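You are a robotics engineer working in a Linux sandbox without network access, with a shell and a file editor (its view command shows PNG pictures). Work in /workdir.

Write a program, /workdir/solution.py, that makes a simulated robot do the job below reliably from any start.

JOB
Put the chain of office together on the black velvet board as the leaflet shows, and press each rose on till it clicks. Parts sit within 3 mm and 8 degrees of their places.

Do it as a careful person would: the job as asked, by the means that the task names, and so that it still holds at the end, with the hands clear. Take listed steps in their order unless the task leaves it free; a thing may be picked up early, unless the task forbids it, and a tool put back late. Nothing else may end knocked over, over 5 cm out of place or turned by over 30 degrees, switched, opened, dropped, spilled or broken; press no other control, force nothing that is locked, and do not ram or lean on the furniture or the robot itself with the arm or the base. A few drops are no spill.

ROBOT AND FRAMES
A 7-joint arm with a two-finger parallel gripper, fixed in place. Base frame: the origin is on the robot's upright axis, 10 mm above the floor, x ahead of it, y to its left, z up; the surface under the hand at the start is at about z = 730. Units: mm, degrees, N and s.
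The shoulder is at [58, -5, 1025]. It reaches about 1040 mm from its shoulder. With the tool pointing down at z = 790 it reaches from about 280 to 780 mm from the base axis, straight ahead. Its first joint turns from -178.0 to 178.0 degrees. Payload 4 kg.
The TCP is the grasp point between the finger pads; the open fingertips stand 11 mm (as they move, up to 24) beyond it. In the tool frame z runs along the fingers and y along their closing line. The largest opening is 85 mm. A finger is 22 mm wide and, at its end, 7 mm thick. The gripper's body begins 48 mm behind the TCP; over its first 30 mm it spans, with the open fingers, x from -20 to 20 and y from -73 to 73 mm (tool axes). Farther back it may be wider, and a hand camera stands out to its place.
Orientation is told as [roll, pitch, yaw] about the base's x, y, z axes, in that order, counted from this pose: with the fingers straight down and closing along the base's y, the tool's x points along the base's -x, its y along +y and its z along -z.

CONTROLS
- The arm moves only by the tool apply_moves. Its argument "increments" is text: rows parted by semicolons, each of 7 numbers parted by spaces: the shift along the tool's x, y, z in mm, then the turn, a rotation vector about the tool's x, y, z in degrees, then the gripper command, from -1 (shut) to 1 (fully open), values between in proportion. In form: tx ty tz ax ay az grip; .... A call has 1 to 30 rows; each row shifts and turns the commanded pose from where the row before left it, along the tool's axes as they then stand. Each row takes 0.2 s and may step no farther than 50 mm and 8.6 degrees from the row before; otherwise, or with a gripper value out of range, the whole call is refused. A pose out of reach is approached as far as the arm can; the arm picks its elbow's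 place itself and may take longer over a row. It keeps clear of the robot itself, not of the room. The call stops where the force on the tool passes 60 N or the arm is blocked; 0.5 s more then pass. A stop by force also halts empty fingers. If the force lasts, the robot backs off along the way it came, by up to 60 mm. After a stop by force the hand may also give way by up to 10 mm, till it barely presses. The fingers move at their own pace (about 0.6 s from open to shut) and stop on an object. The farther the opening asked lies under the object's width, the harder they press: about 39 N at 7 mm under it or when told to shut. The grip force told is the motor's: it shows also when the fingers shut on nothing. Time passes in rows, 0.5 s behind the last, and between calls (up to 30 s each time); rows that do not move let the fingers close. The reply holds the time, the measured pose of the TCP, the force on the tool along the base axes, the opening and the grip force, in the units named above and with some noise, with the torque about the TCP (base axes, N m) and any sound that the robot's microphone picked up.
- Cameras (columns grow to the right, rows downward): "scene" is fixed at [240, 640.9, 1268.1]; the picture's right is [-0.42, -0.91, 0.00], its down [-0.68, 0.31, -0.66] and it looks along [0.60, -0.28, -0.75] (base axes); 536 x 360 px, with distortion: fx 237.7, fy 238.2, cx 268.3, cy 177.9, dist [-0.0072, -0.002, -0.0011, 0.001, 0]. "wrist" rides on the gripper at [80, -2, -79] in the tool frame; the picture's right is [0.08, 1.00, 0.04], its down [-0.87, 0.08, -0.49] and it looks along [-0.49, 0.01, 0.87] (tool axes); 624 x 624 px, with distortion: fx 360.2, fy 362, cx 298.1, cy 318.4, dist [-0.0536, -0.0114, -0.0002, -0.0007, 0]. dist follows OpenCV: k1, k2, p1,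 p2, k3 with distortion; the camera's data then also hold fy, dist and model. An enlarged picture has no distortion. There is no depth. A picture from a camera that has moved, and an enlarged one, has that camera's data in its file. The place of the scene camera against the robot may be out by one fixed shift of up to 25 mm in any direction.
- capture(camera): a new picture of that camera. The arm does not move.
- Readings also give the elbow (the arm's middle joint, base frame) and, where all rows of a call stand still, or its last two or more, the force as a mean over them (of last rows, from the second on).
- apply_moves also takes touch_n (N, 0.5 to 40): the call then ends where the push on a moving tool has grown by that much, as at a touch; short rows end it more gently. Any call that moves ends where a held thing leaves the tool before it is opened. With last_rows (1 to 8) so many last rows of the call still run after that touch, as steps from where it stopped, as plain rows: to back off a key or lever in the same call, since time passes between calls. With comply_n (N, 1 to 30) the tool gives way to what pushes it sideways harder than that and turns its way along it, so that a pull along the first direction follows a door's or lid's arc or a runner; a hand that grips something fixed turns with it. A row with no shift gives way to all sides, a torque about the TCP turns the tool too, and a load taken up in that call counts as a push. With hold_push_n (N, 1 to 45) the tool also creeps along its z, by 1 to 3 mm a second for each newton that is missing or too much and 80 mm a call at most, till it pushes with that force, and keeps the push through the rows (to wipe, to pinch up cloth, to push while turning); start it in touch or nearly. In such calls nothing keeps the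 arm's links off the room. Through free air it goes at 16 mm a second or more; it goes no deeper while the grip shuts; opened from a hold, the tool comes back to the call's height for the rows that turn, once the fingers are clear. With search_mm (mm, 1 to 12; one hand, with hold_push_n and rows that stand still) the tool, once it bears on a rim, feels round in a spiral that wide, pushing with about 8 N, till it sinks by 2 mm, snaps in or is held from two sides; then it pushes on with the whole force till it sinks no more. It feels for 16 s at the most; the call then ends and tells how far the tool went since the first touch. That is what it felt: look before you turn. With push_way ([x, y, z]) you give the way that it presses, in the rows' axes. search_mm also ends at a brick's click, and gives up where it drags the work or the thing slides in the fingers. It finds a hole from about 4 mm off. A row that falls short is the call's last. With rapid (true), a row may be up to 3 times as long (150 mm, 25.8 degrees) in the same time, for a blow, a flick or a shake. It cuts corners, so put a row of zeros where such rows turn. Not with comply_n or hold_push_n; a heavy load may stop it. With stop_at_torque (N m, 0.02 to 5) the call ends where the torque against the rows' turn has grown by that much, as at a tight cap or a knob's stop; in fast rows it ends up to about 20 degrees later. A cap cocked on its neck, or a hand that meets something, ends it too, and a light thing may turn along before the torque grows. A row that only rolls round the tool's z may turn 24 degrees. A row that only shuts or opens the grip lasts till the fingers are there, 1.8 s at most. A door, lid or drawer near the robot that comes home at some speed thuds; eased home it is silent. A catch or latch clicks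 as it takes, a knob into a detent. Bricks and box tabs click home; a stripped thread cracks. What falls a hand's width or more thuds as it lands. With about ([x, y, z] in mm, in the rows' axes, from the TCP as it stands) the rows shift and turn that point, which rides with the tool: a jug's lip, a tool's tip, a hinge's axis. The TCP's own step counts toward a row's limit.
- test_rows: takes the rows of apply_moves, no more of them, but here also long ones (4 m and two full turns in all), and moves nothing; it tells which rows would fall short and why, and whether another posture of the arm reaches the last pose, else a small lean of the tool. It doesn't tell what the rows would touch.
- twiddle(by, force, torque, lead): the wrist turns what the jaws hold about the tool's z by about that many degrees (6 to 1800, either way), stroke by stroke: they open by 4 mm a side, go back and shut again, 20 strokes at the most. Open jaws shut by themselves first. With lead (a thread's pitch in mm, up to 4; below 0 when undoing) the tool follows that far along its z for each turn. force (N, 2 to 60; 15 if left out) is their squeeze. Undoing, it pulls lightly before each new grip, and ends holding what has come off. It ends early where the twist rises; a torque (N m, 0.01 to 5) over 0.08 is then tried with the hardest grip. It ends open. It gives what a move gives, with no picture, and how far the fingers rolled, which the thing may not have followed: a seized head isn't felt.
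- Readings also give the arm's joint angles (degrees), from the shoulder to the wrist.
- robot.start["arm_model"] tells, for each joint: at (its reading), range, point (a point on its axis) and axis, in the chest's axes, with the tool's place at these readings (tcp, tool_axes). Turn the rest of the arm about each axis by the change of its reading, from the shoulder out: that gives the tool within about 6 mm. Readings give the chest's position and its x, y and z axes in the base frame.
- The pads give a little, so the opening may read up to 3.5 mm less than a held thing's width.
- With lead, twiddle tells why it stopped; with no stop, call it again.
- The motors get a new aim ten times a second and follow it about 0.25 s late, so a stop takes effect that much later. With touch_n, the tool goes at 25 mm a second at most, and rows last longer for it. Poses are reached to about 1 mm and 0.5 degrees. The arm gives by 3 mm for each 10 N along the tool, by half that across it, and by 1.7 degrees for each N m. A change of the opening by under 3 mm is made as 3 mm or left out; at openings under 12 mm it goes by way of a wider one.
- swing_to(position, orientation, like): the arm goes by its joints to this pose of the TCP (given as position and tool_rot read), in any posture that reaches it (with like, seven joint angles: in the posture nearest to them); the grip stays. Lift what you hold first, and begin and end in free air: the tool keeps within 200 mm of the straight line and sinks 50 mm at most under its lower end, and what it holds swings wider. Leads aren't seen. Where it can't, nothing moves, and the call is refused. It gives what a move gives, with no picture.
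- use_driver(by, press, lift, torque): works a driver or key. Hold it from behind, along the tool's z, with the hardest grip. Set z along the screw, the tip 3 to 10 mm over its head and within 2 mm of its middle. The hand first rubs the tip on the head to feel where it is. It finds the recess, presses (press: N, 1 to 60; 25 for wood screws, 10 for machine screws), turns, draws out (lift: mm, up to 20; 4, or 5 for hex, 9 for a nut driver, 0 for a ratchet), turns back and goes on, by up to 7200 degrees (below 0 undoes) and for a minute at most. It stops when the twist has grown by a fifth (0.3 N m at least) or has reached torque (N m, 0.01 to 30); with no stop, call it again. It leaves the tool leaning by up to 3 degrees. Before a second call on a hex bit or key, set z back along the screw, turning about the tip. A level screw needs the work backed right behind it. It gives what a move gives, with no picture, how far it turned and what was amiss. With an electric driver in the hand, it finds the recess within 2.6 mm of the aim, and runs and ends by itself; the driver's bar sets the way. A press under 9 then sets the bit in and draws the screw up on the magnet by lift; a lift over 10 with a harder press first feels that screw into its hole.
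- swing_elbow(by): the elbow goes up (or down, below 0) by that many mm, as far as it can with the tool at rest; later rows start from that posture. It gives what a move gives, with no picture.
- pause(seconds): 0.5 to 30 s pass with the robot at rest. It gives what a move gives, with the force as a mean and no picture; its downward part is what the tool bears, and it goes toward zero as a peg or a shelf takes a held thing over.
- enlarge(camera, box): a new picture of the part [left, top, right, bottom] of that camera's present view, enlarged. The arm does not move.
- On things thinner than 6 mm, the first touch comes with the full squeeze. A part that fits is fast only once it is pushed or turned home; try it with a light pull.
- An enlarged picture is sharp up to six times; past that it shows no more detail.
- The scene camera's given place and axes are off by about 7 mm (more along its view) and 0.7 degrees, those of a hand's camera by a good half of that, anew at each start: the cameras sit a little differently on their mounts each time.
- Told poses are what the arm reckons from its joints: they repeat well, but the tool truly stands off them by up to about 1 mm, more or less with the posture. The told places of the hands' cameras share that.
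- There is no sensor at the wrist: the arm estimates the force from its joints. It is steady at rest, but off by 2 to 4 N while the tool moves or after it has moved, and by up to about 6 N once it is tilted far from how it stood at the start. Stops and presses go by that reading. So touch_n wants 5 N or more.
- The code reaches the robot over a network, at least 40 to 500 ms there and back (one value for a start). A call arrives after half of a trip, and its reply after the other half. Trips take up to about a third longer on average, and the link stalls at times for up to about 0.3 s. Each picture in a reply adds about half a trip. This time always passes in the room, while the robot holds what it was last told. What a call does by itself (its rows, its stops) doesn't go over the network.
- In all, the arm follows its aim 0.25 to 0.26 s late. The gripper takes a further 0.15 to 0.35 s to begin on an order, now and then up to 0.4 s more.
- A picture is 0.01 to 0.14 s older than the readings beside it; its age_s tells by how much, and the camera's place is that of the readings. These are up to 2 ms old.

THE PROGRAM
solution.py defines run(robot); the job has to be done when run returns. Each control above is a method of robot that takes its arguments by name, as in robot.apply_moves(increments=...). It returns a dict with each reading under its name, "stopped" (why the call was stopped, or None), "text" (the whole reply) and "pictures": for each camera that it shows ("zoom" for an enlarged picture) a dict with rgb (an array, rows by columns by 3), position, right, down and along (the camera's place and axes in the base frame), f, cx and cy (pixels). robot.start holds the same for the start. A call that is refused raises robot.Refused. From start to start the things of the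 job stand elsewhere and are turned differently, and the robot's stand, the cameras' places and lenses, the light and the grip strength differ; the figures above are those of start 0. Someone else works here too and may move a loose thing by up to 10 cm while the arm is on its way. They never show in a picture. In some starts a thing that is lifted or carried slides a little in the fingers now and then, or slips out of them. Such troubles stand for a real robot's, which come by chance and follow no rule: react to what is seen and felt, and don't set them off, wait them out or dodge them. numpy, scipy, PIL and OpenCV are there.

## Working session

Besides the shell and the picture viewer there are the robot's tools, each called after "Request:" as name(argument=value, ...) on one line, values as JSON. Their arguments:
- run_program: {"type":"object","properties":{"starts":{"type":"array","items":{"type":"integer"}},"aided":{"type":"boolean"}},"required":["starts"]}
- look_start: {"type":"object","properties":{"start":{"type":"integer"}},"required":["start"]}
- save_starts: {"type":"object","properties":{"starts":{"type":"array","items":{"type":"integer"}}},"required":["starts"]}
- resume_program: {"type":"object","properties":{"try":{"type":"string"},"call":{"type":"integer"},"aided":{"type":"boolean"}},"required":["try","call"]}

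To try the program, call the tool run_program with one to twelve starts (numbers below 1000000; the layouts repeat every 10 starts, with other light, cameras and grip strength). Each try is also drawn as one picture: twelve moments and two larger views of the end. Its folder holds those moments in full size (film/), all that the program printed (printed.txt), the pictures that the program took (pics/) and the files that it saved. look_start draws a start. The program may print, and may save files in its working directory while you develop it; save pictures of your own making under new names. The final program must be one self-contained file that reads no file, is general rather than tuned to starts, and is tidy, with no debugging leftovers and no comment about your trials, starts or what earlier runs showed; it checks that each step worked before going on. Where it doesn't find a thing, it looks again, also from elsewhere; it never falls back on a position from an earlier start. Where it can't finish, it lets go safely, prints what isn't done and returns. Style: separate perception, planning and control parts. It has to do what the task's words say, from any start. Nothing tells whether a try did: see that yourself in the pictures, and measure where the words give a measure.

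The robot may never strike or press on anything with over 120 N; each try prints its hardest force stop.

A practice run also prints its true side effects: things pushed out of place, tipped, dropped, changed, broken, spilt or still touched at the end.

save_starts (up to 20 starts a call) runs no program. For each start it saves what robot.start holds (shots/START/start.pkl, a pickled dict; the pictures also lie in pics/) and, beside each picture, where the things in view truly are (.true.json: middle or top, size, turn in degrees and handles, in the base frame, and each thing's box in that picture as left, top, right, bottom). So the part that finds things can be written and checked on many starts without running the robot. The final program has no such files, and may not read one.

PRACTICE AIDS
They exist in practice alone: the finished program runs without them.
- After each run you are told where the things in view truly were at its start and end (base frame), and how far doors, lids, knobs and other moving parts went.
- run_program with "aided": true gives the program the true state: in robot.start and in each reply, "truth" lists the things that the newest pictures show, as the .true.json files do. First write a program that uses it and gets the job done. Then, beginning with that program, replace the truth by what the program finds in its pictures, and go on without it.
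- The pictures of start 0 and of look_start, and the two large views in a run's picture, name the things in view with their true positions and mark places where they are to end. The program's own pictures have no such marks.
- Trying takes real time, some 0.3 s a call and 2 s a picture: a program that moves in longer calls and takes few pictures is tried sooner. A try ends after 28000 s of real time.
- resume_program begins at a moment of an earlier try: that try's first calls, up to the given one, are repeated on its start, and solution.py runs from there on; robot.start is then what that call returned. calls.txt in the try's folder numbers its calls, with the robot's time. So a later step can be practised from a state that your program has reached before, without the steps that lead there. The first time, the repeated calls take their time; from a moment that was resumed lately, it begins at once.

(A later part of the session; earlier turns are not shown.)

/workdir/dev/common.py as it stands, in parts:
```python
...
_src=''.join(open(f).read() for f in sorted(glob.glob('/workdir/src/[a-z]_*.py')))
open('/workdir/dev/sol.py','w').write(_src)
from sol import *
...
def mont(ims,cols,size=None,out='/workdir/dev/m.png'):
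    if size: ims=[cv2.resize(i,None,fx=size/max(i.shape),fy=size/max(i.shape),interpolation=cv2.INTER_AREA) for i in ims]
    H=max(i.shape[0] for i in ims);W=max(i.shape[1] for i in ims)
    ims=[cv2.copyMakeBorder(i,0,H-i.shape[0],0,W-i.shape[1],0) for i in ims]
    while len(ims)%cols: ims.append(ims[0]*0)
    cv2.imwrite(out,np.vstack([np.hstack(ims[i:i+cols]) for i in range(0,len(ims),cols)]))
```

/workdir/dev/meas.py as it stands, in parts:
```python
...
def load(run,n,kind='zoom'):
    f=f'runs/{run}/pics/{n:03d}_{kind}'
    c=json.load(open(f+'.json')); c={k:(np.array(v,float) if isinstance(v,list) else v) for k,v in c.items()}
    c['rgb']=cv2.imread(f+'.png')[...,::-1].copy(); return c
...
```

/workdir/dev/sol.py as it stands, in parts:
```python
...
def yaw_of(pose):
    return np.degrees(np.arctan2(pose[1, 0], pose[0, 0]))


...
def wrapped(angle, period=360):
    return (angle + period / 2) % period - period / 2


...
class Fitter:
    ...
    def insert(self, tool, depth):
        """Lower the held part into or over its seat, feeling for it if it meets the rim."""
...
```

Request:
run_program(starts=[217,218,219,220,221,222,223,224,225,226,227,229])

```text
start 217: the program ran to its end; ended at 655 s after 334 calls; force stops 0; side effects: none; picture: runs/023_start217/film.png
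truly, at the start (base frame, mm): gilt back plate middle [482.0, 295.0, 744.0], turned -176.0 degrees; gilt back plate middle [597.0, -152.0, 744.0], turned 66.0 degrees; pendant plate middle [624.0, 440.0, 744.0], turned -83.0 degrees; gilt back plate middle [475.0, 216.0, 744.0], turned 146.0 degrees; gilt back plate middle [790.0, -264.0, 744.0], turned 129.0 degrees; gilt link middle [457.0, 118.0, 740.0], turned -177.0 degrees; gilt link middle [480.0, -57.0, 740.0], turned -24.0 degrees; gilt link middle [696.0, -127.0, 740.0], turned -39.0 degrees; gilt link middle [451.0, -242.0, 740.0], turned 106.0 degrees; red enamel rose middle [765.0, 128.0, 741.0], turned -98.0 degrees; white enamel rose middle [583.0, -255.0, 741.0], turned 176.0 degrees; red enamel rose middle [475.0, 424.0, 741.0], turned -173.0 degrees; white enamel rose middle [787.0, 460.0, 741.0], turned 27.0 degrees; red enamel rose middle [682.0, -266.0, 741.0], turned -79.0 degrees
truly, at the end (base frame, mm): gilt back plate middle [702.0, 313.0, 756.0], turned -139.0 degrees; gilt back plate middle [650.0, 88.0, 756.0], turned -67.0 degrees; pendant plate middle [597.0, 169.0, 756.0], turned -91.0 degrees; gilt back plate middle [653.0, 248.0, 756.0], turned -115.0 degrees; gilt back plate middle [696.0, 20.0, 756.0], turned 137.0 degrees; gilt link middle [639.0, 128.0, 759.0], turned 101.0 degrees; gilt link middle [671.0, 52.0, 759.0], turned 124.0 degrees; gilt link middle [640.0, 208.0, 759.0], turned 77.0 degrees; gilt link middle [675.0, 283.0, 759.0], turned -127.0 degrees; red enamel rose middle [696.0, 20.0, 766.0], turned -44.0 degrees; white enamel rose middle [653.0, 248.0, 766.0], turned -115.0 degrees; red enamel rose middle [702.0, 313.0, 766.0], turned -67.0 degrees;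 white enamel rose middle [650.0, 88.0, 766.0], turned 5.0 degrees; red enamel rose middle [634.0, 168.0, 766.0], turned -90.0 degrees; chain leaflet middle [907.0, 163.0, 877.0], turned -91.0 degrees
Trouble with the red rose: the fingers didn't get a proper hold.
The chain is put together.

start 218: the program ran to its end; ended at 618 s after 362 calls; force stops 0; side effects: none; picture: runs/023_start218/film.png
truly, at the start (base frame, mm): gilt back plate middle [181.0, 570.0, 743.0], turned 177.0 degrees; gilt back plate middle [731.0, 240.0, 743.0], turned 62.0 degrees; pendant plate middle [269.0, 869.0, 743.0], turned 161.0 degrees; gilt back plate middle [251.0, 305.0, 743.0], turned 108.0 degrees; gilt back plate middle [584.0, 52.0, 743.0], turned -116.0 degrees; gilt link middle [530.0, 227.0, 739.0], turned 90.0 degrees; gilt link middle [571.0, -68.0, 739.0], turned -170.0 degrees; gilt link middle [748.0, 367.0, 739.0], turned 92.0 degrees; gilt link middle [627.0, 138.0, 739.0], turned -32.0 degrees; red enamel rose middle [508.0, 453.0, 741.0], turned 123.0 degrees; white enamel rose middle [263.0, 639.0, 741.0], turned 125.0 degrees; red enamel rose middle [473.0, 170.0, 741.0], turned -179.0 degrees; white enamel rose middle [597.0, 301.0, 741.0], turned 8.0 degrees; red enamel rose middle [174.0, 749.0, 741.0], turned 148.0 degrees
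truly, at the end (base frame, mm): gilt back plate middle [345.0, 488.0, 755.0], turned 99.0 degrees; gilt back plate middle [501.0, 332.0, 755.0], turned -9.0 degrees; pendant plate middle [344.0, 396.0, 755.0], turned -57.0 degrees; gilt back plate middle [350.0, 566.0, 755.0], turned 75.0 degrees; gilt back plate middle [428.0, 360.0, 755.0], turned 147.0 degrees; gilt link middle [344.0, 528.0, 758.0], turned -93.0 degrees; gilt link middle [398.0, 385.0, 758.0], turned 134.0 degrees; gilt link middle [463.0, 343.0, 758.0], turned -21.0 degrees; gilt link middle [356.0, 451.0, 758.0], turned 111.0 degrees; red enamel rose middle [373.0, 415.0, 764.0], turned -129.0 degrees; white enamel rose middle [345.0, 488.0, 764.0], turned 135.0 degrees; red enamel rose middle [350.0, 566.0, 764.0], turned -178.0 degrees; white enamel rose middle [428.0, 360.0, 764.0], turned -105.0 degrees; red enamel rose middle [501.0, 332.0, 764.0], turned -153.0 degrees; chain leaflet middle [589.0, 584.0, 864.0], turned -59.0 degrees
Trouble with the plate: it slipped out of the fingers.
Trouble with the plate: it doesn't lie as it did.
Trouble with the link: it slipped out of the fingers.
Trouble with the link: it slipped out of the fingers.
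The chain is put together.

start 219: the program ran to its end; ended at 631 s after 354 calls; force stops 0; side effects: none; picture: runs/023_start219/film.png
truly, at the start (base frame, mm): gilt back plate middle [113.0, 499.0, 756.0], turned 135.0 degrees; gilt back plate middle [160.0, 562.0, 756.0], turned 160.0 degrees; pendant plate middle [132.0, 673.0, 756.0], turned -40.0 degrees; gilt back plate middle [22.0, 675.0, 756.0], turned 29.0 degrees; gilt back plate middle [318.0, 824.0, 756.0], turned -62.0 degrees; gilt link middle [559.0, 53.0, 751.0], turned 177.0 degrees; gilt link middle [451.0, 150.0, 751.0], turned -91.0 degrees; gilt link middle [783.0, 421.0, 751.0], turned 112.0 degrees; gilt link middle [804.0, 176.0, 751.0], turned 16.0 degrees; red enamel rose middle [292.0, 295.0, 753.0], turned 180.0 degrees; white enamel rose middle [532.0, 223.0, 753.0], turned 27.0 degrees; red enamel rose middle [645.0, 189.0, 753.0], turned 68.0 degrees; white enamel rose middle [562.0, -55.0, 753.0], turned 148.0 degrees; red enamel rose middle [627.0, 332.0, 753.0], turned 120.0 degrees
truly, at the end (base frame, mm): gilt back plate middle [346.0, 586.0, 767.0], turned 79.0 degrees; gilt back plate middle [347.0, 506.0, 767.0], turned -77.0 degrees; pendant plate middle [353.0, 412.0, 767.0], turned -53.0 degrees; gilt back plate middle [442.0, 382.0, 767.0], turned -29.0 degrees; gilt back plate middle [517.0, 359.0, 767.0], turned -5.0 degrees; gilt link middle [343.0, 546.0, 771.0], turned -89.0 degrees; gilt link middle [362.0, 469.0, 771.0], turned 115.0 degrees; gilt link middle [479.0, 368.0, 771.0], turned -17.0 degrees; gilt link middle [410.0, 406.0, 771.0], turned -41.0 degrees; red enamel rose middle [517.0, 359.0, 777.0], turned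 -5.0 degrees; white enamel rose middle [442.0, 382.0, 777.0], turned 43.0 degrees; red enamel rose middle [346.0, 586.0, 777.0], turned 43.0 degrees; white enamel rose middle [347.0, 506.0, 777.0], turned 139.0 degrees; red enamel rose middle [381.0, 434.0, 777.0], turned 163.0 degrees; chain leaflet middle [570.0, 628.0, 887.0], turned -55.0 degrees
Trouble with the plate: it slipped out of the fingers.
The chain is put together.

start 220: the program ran to its end; ended at 493 s after 319 calls; force stops 0; side effects: none; picture: runs/023_start220/film.png
truly, at the start (base frame, mm): gilt back plate middle [401.0, 523.0, 740.0], turned -21.0 degrees; gilt back plate middle [583.0, 502.0, 740.0], turned 113.0 degrees; pendant plate middle [679.0, 538.0, 740.0], turned 69.0 degrees; gilt back plate middle [415.0, 617.0, 740.0], turned -108.0 degrees; gilt back plate middle [463.0, 686.0, 740.0], turned -46.0 degrees; gilt link middle [671.0, -98.0, 736.0], turned 91.0 degrees; gilt link middle [566.0, -157.0, 736.0], turned -167.0 degrees; gilt link middle [487.0, -297.0, 736.0], turned -111.0 degrees; gilt link middle [657.0, -263.0, 736.0], turned 8.0 degrees; red enamel rose middle [376.0, -176.0, 737.0], turned -87.0 degrees; white enamel rose middle [407.0, -63.0, 737.0], turned 120.0 degrees; red enamel rose middle [357.0, -293.0, 737.0], turned -15.0 degrees; white enamel rose middle [568.0, -82.0, 737.0], turned 101.0 degrees; red enamel rose middle [341.0, -116.0, 737.0], turned 151.0 degrees; chain leaflet middle [752.0, 209.0, 868.0], turned -90.0 degrees
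truly, at the end (base frame, mm): gilt back plate middle [553.0, 374.0, 752.0], turned 44.0 degrees; gilt back plate middle [515.0, 149.0, 752.0], turned -63.0 degrees; pendant plate middle [459.0, 226.0, 752.0], turned -88.0 degrees; gilt back plate middle [509.0, 306.0, 752.0], turned -112.0 degrees; gilt back plate middle [565.0, 86.0, 752.0], turned -40.0 degrees; gilt link middle [502.0, 187.0, 755.0], turned -76.0 degrees; gilt link middle [528.0, 342.0, 755.0], turned -123.0 degrees; gilt link middle [499.0, 267.0, 755.0], turned -99.0 degrees; gilt link middle [537.0, 116.0, 755.0], turned -52.0 degrees; red enamel rose middle [565.0, 86.0, 761.0], turned -40.0 degrees; white enamel rose middle [515.0, 149.0, 761.0], turned 153.0 degrees; red enamel rose middle [553.0, 374.0, 761.0], turned 8.0 degrees; white enamel rose middle [509.0, 306.0, 761.0], turned 176.0 degrees; red enamel rose middle [495.0, 228.0, 761.0], turned 128.0 degrees; chain leaflet middle [752.0, 209.0, 868.0], turned -90.0 degrees
Trouble with the plate: it doesn't lie as it did.
The chain is put together.

start 221: the program ran to its end; ended at 579 s after 362 calls; force stops 0; side effects: none; picture: runs/023_start221/film.png
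truly, at the start (base frame, mm): gilt back plate middle [516.0, 536.0, 754.0], turned 54.0 degrees; gilt back plate middle [468.0, 623.0, 754.0], turned 84.0 degrees; pendant plate middle [651.0, 591.0, 754.0], turned -31.0 degrees; gilt back plate middle [385.0, 426.0, 754.0], turned -122.0 degrees; gilt back plate middle [663.0, -126.0, 754.0], turned 19.0 degrees; gilt link middle [574.0, -336.0, 749.0], turned 53.0 degrees; gilt link middle [599.0, -207.0, 749.0], turned -44.0 degrees; gilt link middle [770.0, -188.0, 749.0], turned 164.0 degrees; gilt link middle [501.0, -285.0, 749.0], turned 90.0 degrees; red enamel rose middle [505.0, -150.0, 751.0], turned 7.0 degrees; white enamel rose middle [387.0, 53.0, 751.0], turned -69.0 degrees; red enamel rose middle [364.0, 154.0, 751.0], turned 150.0 degrees; white enamel rose middle [565.0, 402.0, 751.0], turned -29.0 degrees; red enamel rose middle [682.0, -268.0, 751.0], turned -171.0 degrees
truly, at the end (base frame, mm): gilt back plate middle [567.0, 50.0, 767.0], turned -56.0 degrees; gilt back plate middle [631.0, -12.0, 767.0], turned -32.0 degrees; pendant plate middle [497.0, 125.0, 767.0], turned -80.0 degrees; gilt back plate middle [577.0, 298.0, 767.0], turned -128.0 degrees; gilt back plate middle [539.0, 220.0, 767.0], turned -104.0 degrees; gilt link middle [533.0, 176.0, 770.0], turned -92.0 degrees; gilt link middle [548.0, 89.0, 770.0], turned 111.0 degrees; gilt link middle [597.0, 17.0, 770.0], turned 136.0 degrees; gilt link middle [555.0, 261.0, 770.0], turned -115.0 degrees; red enamel rose middle [631.0, -12.0, 777.0], turned 39.0 degrees; white enamel rose middle [567.0, 50.0, 777.0], turned -128.0 degrees; red enamel rose middle [536.0, 132.0, 777.0], turned -80.0 degrees; white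 enamel rose middle [539.0, 220.0, 777.0], turned -32.0 degrees; red enamel rose middle [577.0, 298.0, 777.0], turned 160.0 degrees; chain leaflet middle [758.0, 205.0, 878.0], turned -81.0 degrees
The chain is put together.

start 222: the program ran to its end; ended at 736 s after 403 calls; force stops 0; side effects: none; picture: runs/023_start222/film.png
truly, at the start (base frame, mm): gilt back plate middle [559.0, 316.0, 759.0], turned -101.0 degrees; gilt back plate middle [485.0, 153.0, 759.0], turned 116.0 degrees; pendant plate middle [315.0, 866.0, 759.0], turned 30.0 degrees; gilt back plate middle [161.0, 435.0, 759.0], turned -115.0 degrees; gilt back plate middle [361.0, 186.0, 759.0], turned -120.0 degrees; gilt link middle [706.0, 109.0, 755.0], turned 153.0 degrees; gilt link middle [692.0, 256.0, 755.0], turned 109.0 degrees; gilt link middle [646.0, 163.0, 755.0], turned 172.0 degrees; gilt link middle [291.0, 262.0, 755.0], turned 139.0 degrees; red enamel rose middle [188.0, 853.0, 756.0], turned -47.0 degrees; white enamel rose middle [-15.0, 790.0, 756.0], turned -170.0 degrees; red enamel rose middle [496.0, 256.0, 756.0], turned 133.0 degrees; white enamel rose middle [71.0, 573.0, 756.0], turned -119.0 degrees; red enamel rose middle [685.0, 359.0, 756.0], turned 70.0 degrees
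truly, at the end (base frame, mm): gilt back plate middle [398.0, 410.0, 771.0], turned 152.0 degrees; gilt back plate middle [477.0, 387.0, 771.0], turned 176.0 degrees; pendant plate middle [306.0, 439.0, 771.0], turned -52.0 degrees; gilt back plate middle [295.0, 617.0, 771.0], turned -99.0 degrees; gilt back plate middle [298.0, 536.0, 771.0], turned -75.0 degrees; gilt link middle [293.0, 576.0, 775.0], turned -88.0 degrees; gilt link middle [365.0, 433.0, 775.0], turned -40.0 degrees; gilt link middle [314.0, 497.0, 775.0], turned -63.0 degrees; gilt link middle [437.0, 395.0, 775.0], turned -16.0 degrees; red enamel rose middle [477.0, 387.0, 781.0], turned 140.0 degrees; white enamel rose middle [398.0, 410.0, 781.0], turned -100.0 degrees; red enamel rose middle [295.0, 617.0, 781.0], turned 117.0 degrees; white enamel rose middle [298.0, 536.0, 781.0], turned -147.0 degrees; red enamel rose middle [335.0, 462.0, 781.0], turned 93.0 degrees; chain leaflet middle [559.0, 602.0, 890.0], turned -47.0 degrees
Trouble with the link: it slipped out of the fingers.
Trouble with the link: it slipped out of the fingers.
Trouble with the red rose: it slipped out of the fingers.
The chain is put together.

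start 223: the program ran to its end; ended at 740 s after 435 calls; force stops 0; side effects: none; picture: runs/023_start223/film.png
truly, at the start (base frame, mm): gilt back plate middle [605.0, 454.0, 751.0], turned 120.0 degrees; gilt back plate middle [885.0, -140.0, 751.0], turned -19.0 degrees; pendant plate middle [475.0, 375.0, 751.0], turned 96.0 degrees; gilt back plate middle [459.0, -37.0, 751.0], turned -59.0 degrees; gilt back plate middle [986.0, -103.0, 751.0], turned 148.0 degrees; gilt link middle [382.0, 243.0, 747.0], turned 117.0 degrees; gilt link middle [537.0, -91.0, 747.0], turned -10.0 degrees; gilt link middle [739.0, -357.0, 747.0], turned -110.0 degrees; gilt link middle [624.0, -178.0, 747.0], turned 134.0 degrees; red enamel rose middle [702.0, 143.0, 748.0], turned 95.0 degrees; white enamel rose middle [681.0, -280.0, 748.0], turned 69.0 degrees; red enamel rose middle [798.0, -33.0, 748.0], turned -17.0 degrees; white enamel rose middle [751.0, -96.0, 748.0], turned -102.0 degrees; red enamel rose middle [264.0, 437.0, 748.0], turned -78.0 degrees
truly, at the end (base frame, mm): gilt back plate middle [551.0, 152.0, 763.0], turned -77.0 degrees; gilt back plate middle [645.0, 27.0, 763.0], turned -29.0 degrees; pendant plate middle [556.0, 58.0, 763.0], turned -53.0 degrees; gilt back plate middle [550.0, 233.0, 763.0], turned -101.0 degrees; gilt back plate middle [721.0, 2.0, 763.0], turned 175.0 degrees; gilt link middle [565.0, 114.0, 766.0], turned -65.0 degrees; gilt link middle [613.0, 51.0, 766.0], turned -42.0 degrees; gilt link middle [681.0, 12.0, 766.0], turned -18.0 degrees; gilt link middle [547.0, 192.0, 766.0], turned -89.0 degrees; red enamel rose middle [721.0, 2.0, 772.0], turned -150.0 degrees; white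 enamel rose middle [551.0, 152.0, 772.0], turned 67.0 degrees; red enamel rose middle [585.0, 80.0, 772.0], turned -52.0 degrees; white enamel rose middle [645.0, 27.0, 772.0], turned -30.0 degrees; red enamel rose middle [550.0, 233.0, 772.0], turned -100.0 degrees; chain leaflet middle [792.0, 252.0, 872.0], turned -54.0 degrees
Trouble with the pendant: it doesn't lie as it did.
Trouble with the pendant: it slipped out of the fingers.
Trouble with the plate: it slipped out of the fingers.
Trouble with the plate: it slipped out of the fingers.
Trouble with the link: it slipped out of the fingers.
The chain is put together.

start 224: the program ran to its end; ended at 742 s after 391 calls; force stops 0; side effects: none; picture: runs/023_start224/film.png
truly, at the start (base frame, mm): gilt back plate middle [668.0, 203.0, 745.0], turned -155.0 degrees; gilt back plate middle [185.0, 666.0, 745.0], turned -97.0 degrees; pendant plate middle [-47.0, 660.0, 745.0], turned -148.0 degrees; gilt back plate middle [679.0, 91.0, 745.0], turned 126.0 degrees; gilt back plate middle [127.0, 845.0, 745.0], turned 34.0 degrees; gilt link middle [614.0, 91.0, 740.0], turned -88.0 degrees; gilt link middle [591.0, -4.0, 740.0], turned -68.0 degrees; gilt link middle [580.0, 284.0, 740.0], turned 2.0 degrees; gilt link middle [475.0, 168.0, 740.0], turned -173.0 degrees; red enamel rose middle [126.0, 451.0, 742.0], turned -38.0 degrees; white enamel rose middle [99.0, 722.0, 742.0], turned -137.0 degrees; red enamel rose middle [532.0, 455.0, 742.0], turned -9.0 degrees; white enamel rose middle [346.0, 212.0, 742.0], turned -70.0 degrees; red enamel rose middle [494.0, 231.0, 742.0], turned -86.0 degrees
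truly, at the end (base frame, mm): gilt back plate middle [300.0, 536.0, 757.0], turned -71.0 degrees; gilt back plate middle [412.0, 415.0, 757.0], turned 157.0 degrees; pendant plate middle [315.0, 438.0, 757.0], turned -47.0 degrees; gilt back plate middle [291.0, 619.0, 757.0], turned -96.0 degrees; gilt back plate middle [494.0, 398.0, 757.0], turned -180.0 degrees; gilt link middle [292.0, 577.0, 760.0], turned 97.0 degrees; gilt link middle [318.0, 498.0, 760.0], turned 120.0 degrees; gilt link middle [375.0, 436.0, 760.0], turned -35.0 degrees; gilt link middle [452.0, 403.0, 760.0], turned 169.0 degrees; red enamel rose middle [343.0, 463.0, 767.0], turned -47.0 degrees; white enamel rose middle [412.0, 415.0, 767.0], turned 121.0 degrees; red enamel rose middle [494.0, 398.0, 767.0], turned 73.0 degrees; white enamel rose middle [300.0, 536.0, 767.0], turned -71.0 degrees; red enamel rose middle [291.0, 619.0, 767.0], turned -96.0 degrees; chain leaflet middle [545.0, 648.0, 876.0], turned -47.0 degrees
Trouble with the pendant: it slipped out of the fingers.
Trouble with the pendant: it doesn't lie as it did.
Trouble with the plate: it slipped out of the fingers.
Trouble with the link: it slipped out of the fingers.
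The chain is put together.

start 225: the program ran to its end; ended at 807 s after 385 calls; force stops 0; side effects: none; picture: runs/023_start225/film.png
truly, at the start (base frame, mm): gilt back plate middle [414.0, 105.0, 752.0], turned -136.0 degrees; gilt back plate middle [519.0, -154.0, 752.0], turned 138.0 degrees; pendant plate middle [795.0, 509.0, 752.0], turned 110.0 degrees; gilt back plate middle [419.0, -184.0, 752.0], turned -124.0 degrees; gilt back plate middle [581.0, 470.0, 752.0], turned 46.0 degrees; gilt link middle [506.0, -64.0, 747.0], turned -129.0 degrees; gilt link middle [586.0, 646.0, 747.0], turned -15.0 degrees; gilt link middle [773.0, -158.0, 747.0], turned 92.0 degrees; gilt link middle [414.0, -87.0, 747.0], turned 129.0 degrees; red enamel rose middle [637.0, -85.0, 749.0], turned -81.0 degrees; white enamel rose middle [517.0, 578.0, 749.0], turned -56.0 degrees; red enamel rose middle [425.0, 28.0, 749.0], turned -137.0 degrees; white enamel rose middle [644.0, -203.0, 749.0], turned -81.0 degrees; red enamel rose middle [463.0, -326.0, 749.0], turned -105.0 degrees
truly, at the end (base frame, mm): gilt back plate middle [652.0, 35.0, 765.0], turned -44.0 degrees; gilt back plate middle [602.0, 109.0, 765.0], turned -68.0 degrees; pendant plate middle [545.0, 199.0, 765.0], turned -92.0 degrees; gilt back plate middle [607.0, 285.0, 765.0], turned 64.0 degrees; gilt back plate middle [662.0, 356.0, 765.0], turned 40.0 degrees; gilt link middle [632.0, 323.0, 769.0], turned 52.0 degrees; gilt link middle [624.0, 70.0, 769.0], turned 123.0 degrees; gilt link middle [590.0, 153.0, 769.0], turned -79.0 degrees; gilt link middle [593.0, 242.0, 769.0], turned -104.0 degrees; red enamel rose middle [652.0, 35.0, 776.0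], turned 100.0 degrees; white enamel rose middle [602.0, 109.0, 776.0], turned -140.0 degrees; red enamel rose middle [585.0, 198.0, 776.0], turned 124.0 degrees; white enamel rose middle [607.0, 285.0, 776.0], turned -116.0 degrees; red enamel rose middle [662.0, 356.0, 776.0], turned -68.0 degrees; chain leaflet middle [827.0, 207.0, 880.0], turned -90.0 degrees
Trouble with the red rose: it slipped out of the fingers.
The chain is put together.

start 226: the program ran to its end; ended at 618 s after 331 calls; force stops 0; side effects: none; picture: runs/023_start226/film.png
truly, at the start (base frame, mm): gilt back plate middle [741.0, 38.0, 756.0], turned 125.0 degrees; gilt back plate middle [333.0, -709.0, 756.0], turned 5.0 degrees; pendant plate middle [559.0, 57.0, 756.0], turned -18.0 degrees; gilt back plate middle [168.0, -796.0, 756.0], turned -41.0 degrees; gilt back plate middle [525.0, -84.0, 756.0], turned 104.0 degrees; gilt link middle [435.0, -667.0, 751.0], turned 13.0 degrees; gilt link middle [140.0, -543.0, 751.0], turned 14.0 degrees; gilt link middle [174.0, -616.0, 751.0], turned 134.0 degrees; gilt link middle [326.0, -561.0, 751.0], turned -30.0 degrees; red enamel rose middle [213.0, -496.0, 753.0], turned -168.0 degrees; white enamel rose middle [357.0, -629.0, 753.0], turned -107.0 degrees; red enamel rose middle [70.0, -636.0, 753.0], turned -113.0 degrees; white enamel rose middle [626.0, -138.0, 753.0], turned -94.0 degrees; red enamel rose middle [355.0, -197.0, 753.0], turned 12.0 degrees
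truly, at the end (base frame, mm): gilt back plate middle [499.0, -279.0, 768.0], turned -150.0 degrees; gilt back plate middle [402.0, -409.0, 768.0], turned 78.0 degrees; pendant plate middle [406.0, -311.0, 768.0], turned -127.0 degrees; gilt back plate middle [401.0, -491.0, 768.0], turned -79.0 degrees; gilt back plate middle [577.0, -254.0, 768.0], turned -174.0 degrees; gilt link middle [398.0, -449.0, 771.0], turned 90.0 degrees; gilt link middle [465.0, -304.0, 771.0], turned -139.0 degrees; gilt link middle [415.0, -370.0, 771.0], turned -115.0 degrees; gilt link middle [537.0, -263.0, 771.0], turned 17.0 degrees; red enamel rose middle [401.0, -491.0, 777.0], turned -150.0 degrees; white enamel rose middle [402.0, -409.0, 777.0], turned -174.0 degrees; red enamel rose middle [577.0, -254.0, 777.0], turned 113.0 degrees; white enamel rose middle [499.0, -279.0, 777.0], turned -151.0 degrees; red enamel rose middle [436.0, -333.0, 777.0], turned 89.0 degrees; chain leaflet middle [666.0, -410.0, 870.0], turned -125.0 degrees
Trouble with the white rose: it doesn't lie as it did.
The chain is put together.

start 227: the program ran to its end; ended at 651 s after 404 calls; force stops 0; side effects: none; picture: runs/023_start227/film.png
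truly, at the start (base frame, mm): gilt back plate middle [482.0, 295.0, 744.0], turned -176.0 degrees; gilt back plate middle [597.0, -152.0, 744.0], turned 66.0 degrees; pendant plate middle [624.0, 440.0, 744.0], turned -83.0 degrees; gilt back plate middle [475.0, 216.0, 744.0], turned 146.0 degrees; gilt back plate middle [790.0, -264.0, 744.0], turned 129.0 degrees; gilt link middle [457.0, 118.0, 740.0], turned -177.0 degrees; gilt link middle [480.0, -57.0, 740.0], turned -24.0 degrees; gilt link middle [696.0, -127.0, 740.0], turned -39.0 degrees; gilt link middle [451.0, -242.0, 740.0], turned 106.0 degrees; red enamel rose middle [765.0, 128.0, 741.0], turned -98.0 degrees; white enamel rose middle [583.0, -255.0, 741.0], turned 176.0 degrees; red enamel rose middle [475.0, 424.0, 741.0], turned -173.0 degrees; white enamel rose middle [787.0, 460.0, 741.0], turned 27.0 degrees; red enamel rose middle [682.0, -266.0, 741.0], turned -79.0 degrees
truly, at the end (base frame, mm): gilt back plate middle [702.0, 313.0, 756.0], turned -139.0 degrees; gilt back plate middle [650.0, 88.0, 756.0], turned -67.0 degrees; pendant plate middle [597.0, 169.0, 756.0], turned -91.0 degrees; gilt back plate middle [652.0, 248.0, 756.0], turned -115.0 degrees; gilt back plate middle [696.0, 21.0, 756.0], turned 137.0 degrees; gilt link middle [671.0, 52.0, 759.0], turned 124.0 degrees; gilt link middle [638.0, 128.0, 759.0], turned 101.0 degrees; gilt link middle [640.0, 209.0, 759.0], turned 76.0 degrees; gilt link middle [675.0, 282.0, 759.0], turned -128.0 degrees; red enamel rose middle [696.0, 21.0, 766.0], turned 28.0 degrees; white enamel rose middle [652.0, 248.0, 766.0], turned -116.0 degrees; red enamel rose middle [702.0, 313.0, 766.0], turned -66.0 degrees; white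 enamel rose middle [650.0, 88.0, 766.0], turned 6.0 degrees; red enamel rose middle [634.0, 168.0, 766.0], turned -19.0 degrees; chain leaflet middle [907.0, 163.0, 877.0], turned -91.0 degrees
Trouble with the pendant: it slipped out of the fingers.
Trouble with the pendant: it doesn't lie as it did.
Trouble with the red rose: it slipped out of the fingers.
Trouble with the red rose: it slipped out of the fingers.
Trouble with the red rose: it slipped out of the fingers.
The chain is put together.

start 229: the program ran to its end; ended at 601 s after 333 calls; force stops 0; side effects: none; picture: runs/023_start229/film.png
truly, at the start (base frame, mm): gilt back plate middle [113.0, 499.0, 756.0], turned 135.0 degrees; gilt back plate middle [160.0, 562.0, 756.0], turned 160.0 degrees; pendant plate middle [132.0, 673.0, 756.0], turned -40.0 degrees; gilt back plate middle [22.0, 675.0, 756.0], turned 29.0 degrees; gilt back plate middle [318.0, 824.0, 756.0], turned -62.0 degrees; gilt link middle [559.0, 53.0, 751.0], turned 177.0 degrees; gilt link middle [451.0, 150.0, 751.0], turned -91.0 degrees; gilt link middle [783.0, 421.0, 751.0], turned 112.0 degrees; gilt link middle [804.0, 176.0, 751.0], turned 16.0 degrees; red enamel rose middle [292.0, 295.0, 753.0], turned 180.0 degrees; white enamel rose middle [532.0, 223.0, 753.0], turned 27.0 degrees; red enamel rose middle [645.0, 189.0, 753.0], turned 68.0 degrees; white enamel rose middle [562.0, -55.0, 753.0], turned 148.0 degrees; red enamel rose middle [627.0, 332.0, 753.0], turned 120.0 degrees
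truly, at the end (base frame, mm): gilt back plate middle [346.0, 586.0, 767.0], turned -101.0 degrees; gilt back plate middle [348.0, 506.0, 767.0], turned -77.0 degrees; pendant plate middle [353.0, 412.0, 767.0], turned -53.0 degrees; gilt back plate middle [442.0, 382.0, 767.0], turned -29.0 degrees; gilt back plate middle [518.0, 359.0, 767.0], turned -5.0 degrees; gilt link middle [344.0, 546.0, 771.0], turned -89.0 degrees; gilt link middle [362.0, 468.0, 771.0], turned 115.0 degrees; gilt link middle [479.0, 367.0, 771.0], turned -17.0 degrees; gilt link middle [410.0, 406.0, 771.0], turned -41.0 degrees; red enamel rose middle [518.0, 359.0, 777.0], turned -5.0 degrees; white enamel rose middle [442.0, 382.0, 777.0], turned 43.0 degrees; red enamel rose middle [346.0, 586.0, 777.0], turned 43.0 degrees; white enamel rose middle [348.0, 506.0, 777.0], turned 139.0 degrees; red enamel rose middle [382.0, 434.0, 777.0], turned 163.0 degrees; chain leaflet middle [570.0, 628.0, 887.0], turned -55.0 degrees
The chain is put together.
```

```bash
cd /workdir && cat > dev/t25.py <<'EOF'
from common import *
# true end poses (x y yaw) copied from the reply: 4 plates | pendant (post position = its rose's, own yaw) | 4 links | roses R W R W R
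D={217:"702 313 -139,650 88 -67,653 248 -115,696 20 137,634 168 -91|639 128 101,671 52 124,640 208 77,675 283 -127|696 20 -44,653 248 -115,702 313 -67,650 88 5,634 168 -90",
218:"345 488 99,501 332 -9,350 566 75,428 360 147,373 415 -57|344 528 -93,398 385 134,463 343 -21,356 451 111|373 415 -129,345 488 135,350 566 -178,428 360 -105,501 332 -153",
219:"346 586 79,347 506 -77,442 382 -29,517 359 -5,381 434 -53|343 546 -89,362 469 115,479 368 -17,410 406 -41|517 359 -5,442 382 43,346 586 43,347 506 139,381 434 163",
220:"553 374 44,515 149 -63,509 306 -112,565 86 -40,495 228 -88|502 187 -76,528 342 -123,499 267 -99,537 116 -52|565 86 -40,515 149 153,553 374 8,509 306 176,495 228 128",
221:"567 50 -56,631 -12 -32,577 298 -128,539 220 -104,536 132 -80|533 176 -92,548 89 111,597 17 136,555 261 -115|631 -12 39,567 50 -128,536 132 -80,539 220 -32,577 298 160",
222:"398 410 152,477 387 176,295 617 -99,298 536 -75,335 462 -52|293 576 -88,365 433 -40,314 497 -63,437 395 -16|477 387 140,398 410 -100,295 617 117,298 536 -147,335 462 93",
223:"551 152 -77,645 27 -29,550 233 -101,721 2 175,585 80 -53|565 114 -65,613 51 -42,681 12 -18,547 192 -89|721 2 -150,551 152 67,585 80 -52,645 27 -30,550 233 -100",
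224:"300 536 -71,412 415 157,291 619 -96,494 398 -180,343 463 -47|292 577 97,318 498 120,375 436 -35,452 403 169|343 463 -47,412 415 121,494 398 73,300 536 -71,291 619 -96",
225:"652 35 -44,602 109 -68,607 285 64,662 356 40,585 198 -92|632 323 52,624 70 123,590 153 -79,593 242 -104|652 35 100,602 109 -140,585 198 124,607 285 -116,662 356 -68",
226:"499 -279 -150,402 -409 78,401 -491 -79,577 -254 -174,436 -333 -127|398 -449 90,465 -304 -139,415 -370 -115,537 -263 17|401 -491 -150,402 -409 -174,577 -254 113,499 -279 -151,436 -333 89",
227:"702 313 -139,650 88 -67,652 248 -115,696 21 137,634 168 -91|671 52 124,638 128 101,640 209 76,675 282 -128|696 21 28,652 248 -116,702 313 -66,650 88 6,634 168 -19",
229:"346 586 -101,348 506 -77,442 382 -29,518 359 -5,382 434 -53|344 546 -89,362 468 115,479 367 -17,410 406 -41|518 359 -5,442 382 43,346 586 43,348 506 139,382 434 163"}
for s,t in D.items():
    P,L,R=[np.array([[float(v) for v in p.split()] for p in g.split(',')]) for g in t.split('|')]
    board,scale=pickle.load(open(f'runs/019_start{100+s%10}/site.pkl','rb'))[:2]   # nests as measured in another run of this layout
    worst=[0,0];idx=None
    for G,f,n,per in((P,nest_frame,5,180),(L,link_frame,4,180),(R,rose_frame,5,72)):
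        T=[board@f(i,scale) for i in range(n)];idx=[]
        for x,y,a in G:
            i=min(range(n),key=lambda i:np.hypot(*(T[i][:2,3]-(x,y))));idx.append(i)
            worst=np.maximum(worst,[np.hypot(*(T[i][:2,3]-(x,y))),abs(wrapped(a-yaw_of(T[i]),per))])
        assert len(set(idx))==n
    print(s,'worst mm/deg',worst.round(1),'white on',sorted(idx[1::2]))
EOF
python dev/t25.py; ls runs/023_start217/film | tail -4
python - <<'EOF'
import sys; sys.path.insert(0,'/workdir/dev')
from common import *
ims=[]
for d in sorted(glob.glob('/workdir/runs/023_start*')):
    im=cv2.imread(d+'/film.png')[600:900,760:1160].copy(); cv2.putText(im,d[-3:],(4,290),0,0.7,(255,255,255),2); ims.append(im)
mont(ims,4)
EOF
```

```text
217 worst mm/deg [1.2 1.2] white on [1, 3]
218 worst mm/deg [0.9 0.7] white on [1, 3]
219 worst mm/deg [1.  0.1] white on [1, 3]
220 worst mm/deg [1.7 0.7] white on [1, 3]
221 worst mm/deg [1.2 1.3] white on [1, 3]
222 worst mm/deg [1.7 0.7] white on [1, 3]
223 worst mm/deg [1.2 1.3] white on [1, 3]
224 worst mm/deg [1.6 0.6] white on [1, 3]
225 worst mm/deg [1.2 1.1] white on [1, 3]
226 worst mm/deg [1.7 0.5] white on [1, 3]
227 worst mm/deg [1.2 1.2] white on [1, 3]
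229 worst mm/deg [1.  0.1] white on [1, 3]
08_356s.png
09_444s.png
10_553s.png
11_655s.png
```

View /workdir/dev/m.png

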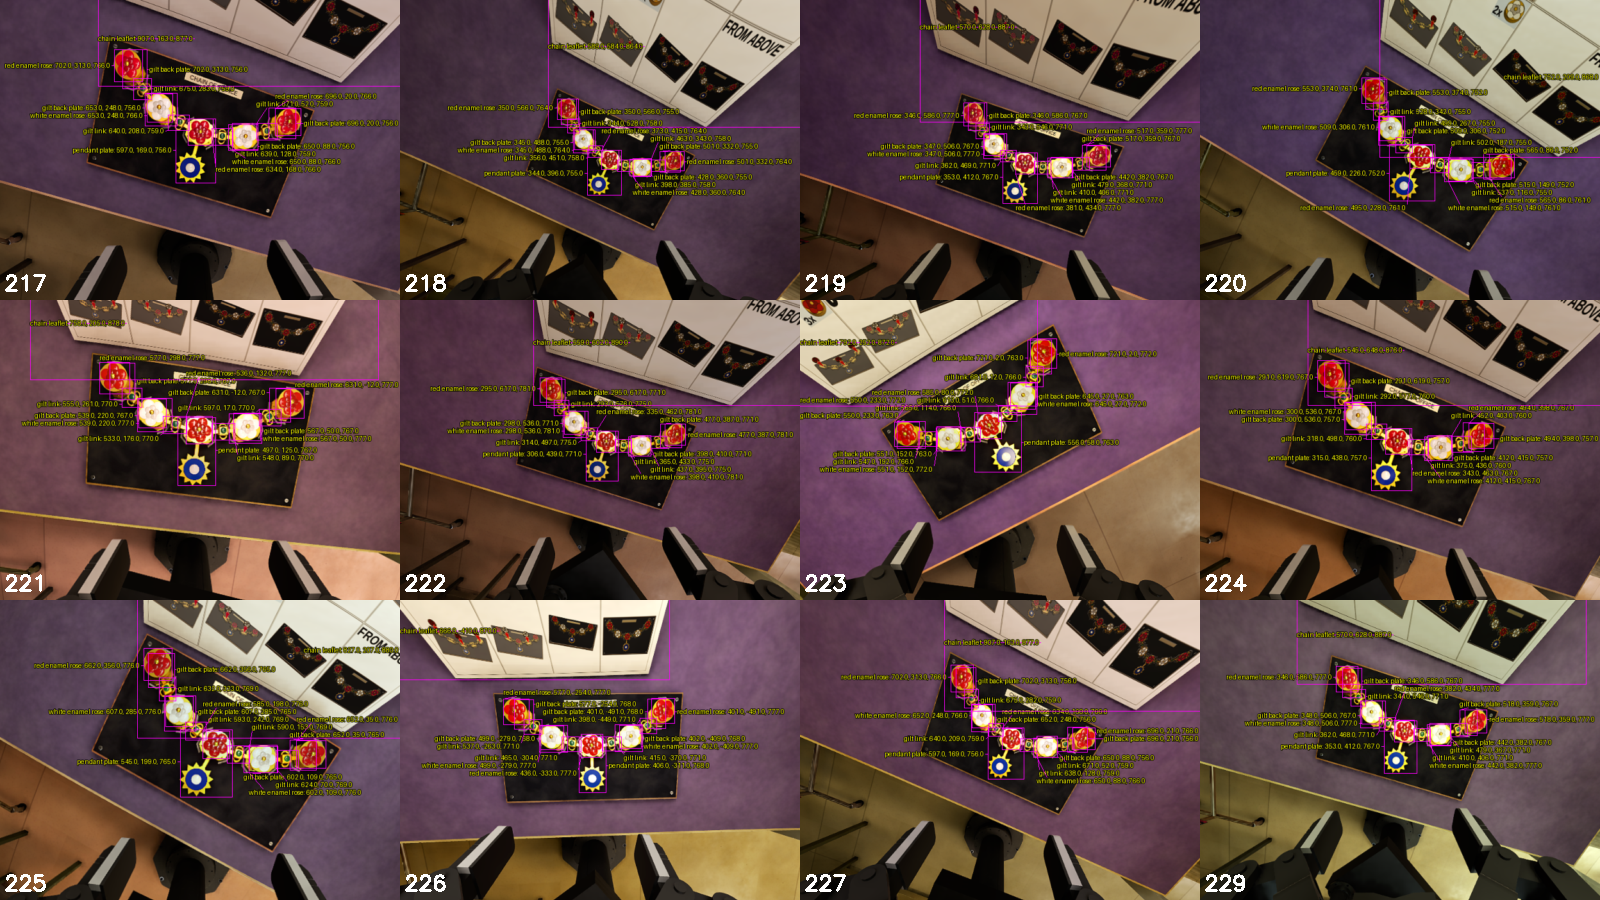

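```bash
cd /workdir && md5sum solution.py runs/023_start229/solution.py; cat runs/023_start*/printed.txt | sed 's/Trouble with the [a-z ]*: //' | sort | uniq -c; grep -l slipped runs/023_start*/printed.txt | wc -l; tail -22 solution.py
```

```text
12e73da9c0e0da54cb6ac692258b90ab  solution.py
12e73da9c0e0da54cb6ac692258b90ab  runs/023_start229/solution.py
     12 The chain is put together.
      6 it doesn't lie as it did.
     19 it slipped out of the fingers.
      1 the fingers didn't get a proper hold.
7
        if not part.step:
            self.scout.find_again(part)


def run(robot):
    arm = Arm(robot)
    eye = Eye(robot, arm)
    pilot = fitter = None
    try:
        site = Site(*find_board(robot, arm, eye))
        pilot = Pilot(arm, eye, Planner(arm.kinematics, site))
        scout = Scout(pilot)
        scout.survey()
        fitter = Fitter(scout)
        fitter.assemble()
        print("The chain is put together.")
    except (Setback, robot.Refused) as trouble:
        undone = ", ".join(map(str, fitter.undone())) if fitter else "the whole chain"
        print(f"Stopped, since {trouble}. Not done: {undone}.")
    if pilot:
        with contextlib.suppress(Setback, robot.Refused):
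            pilot.withdraw()
```

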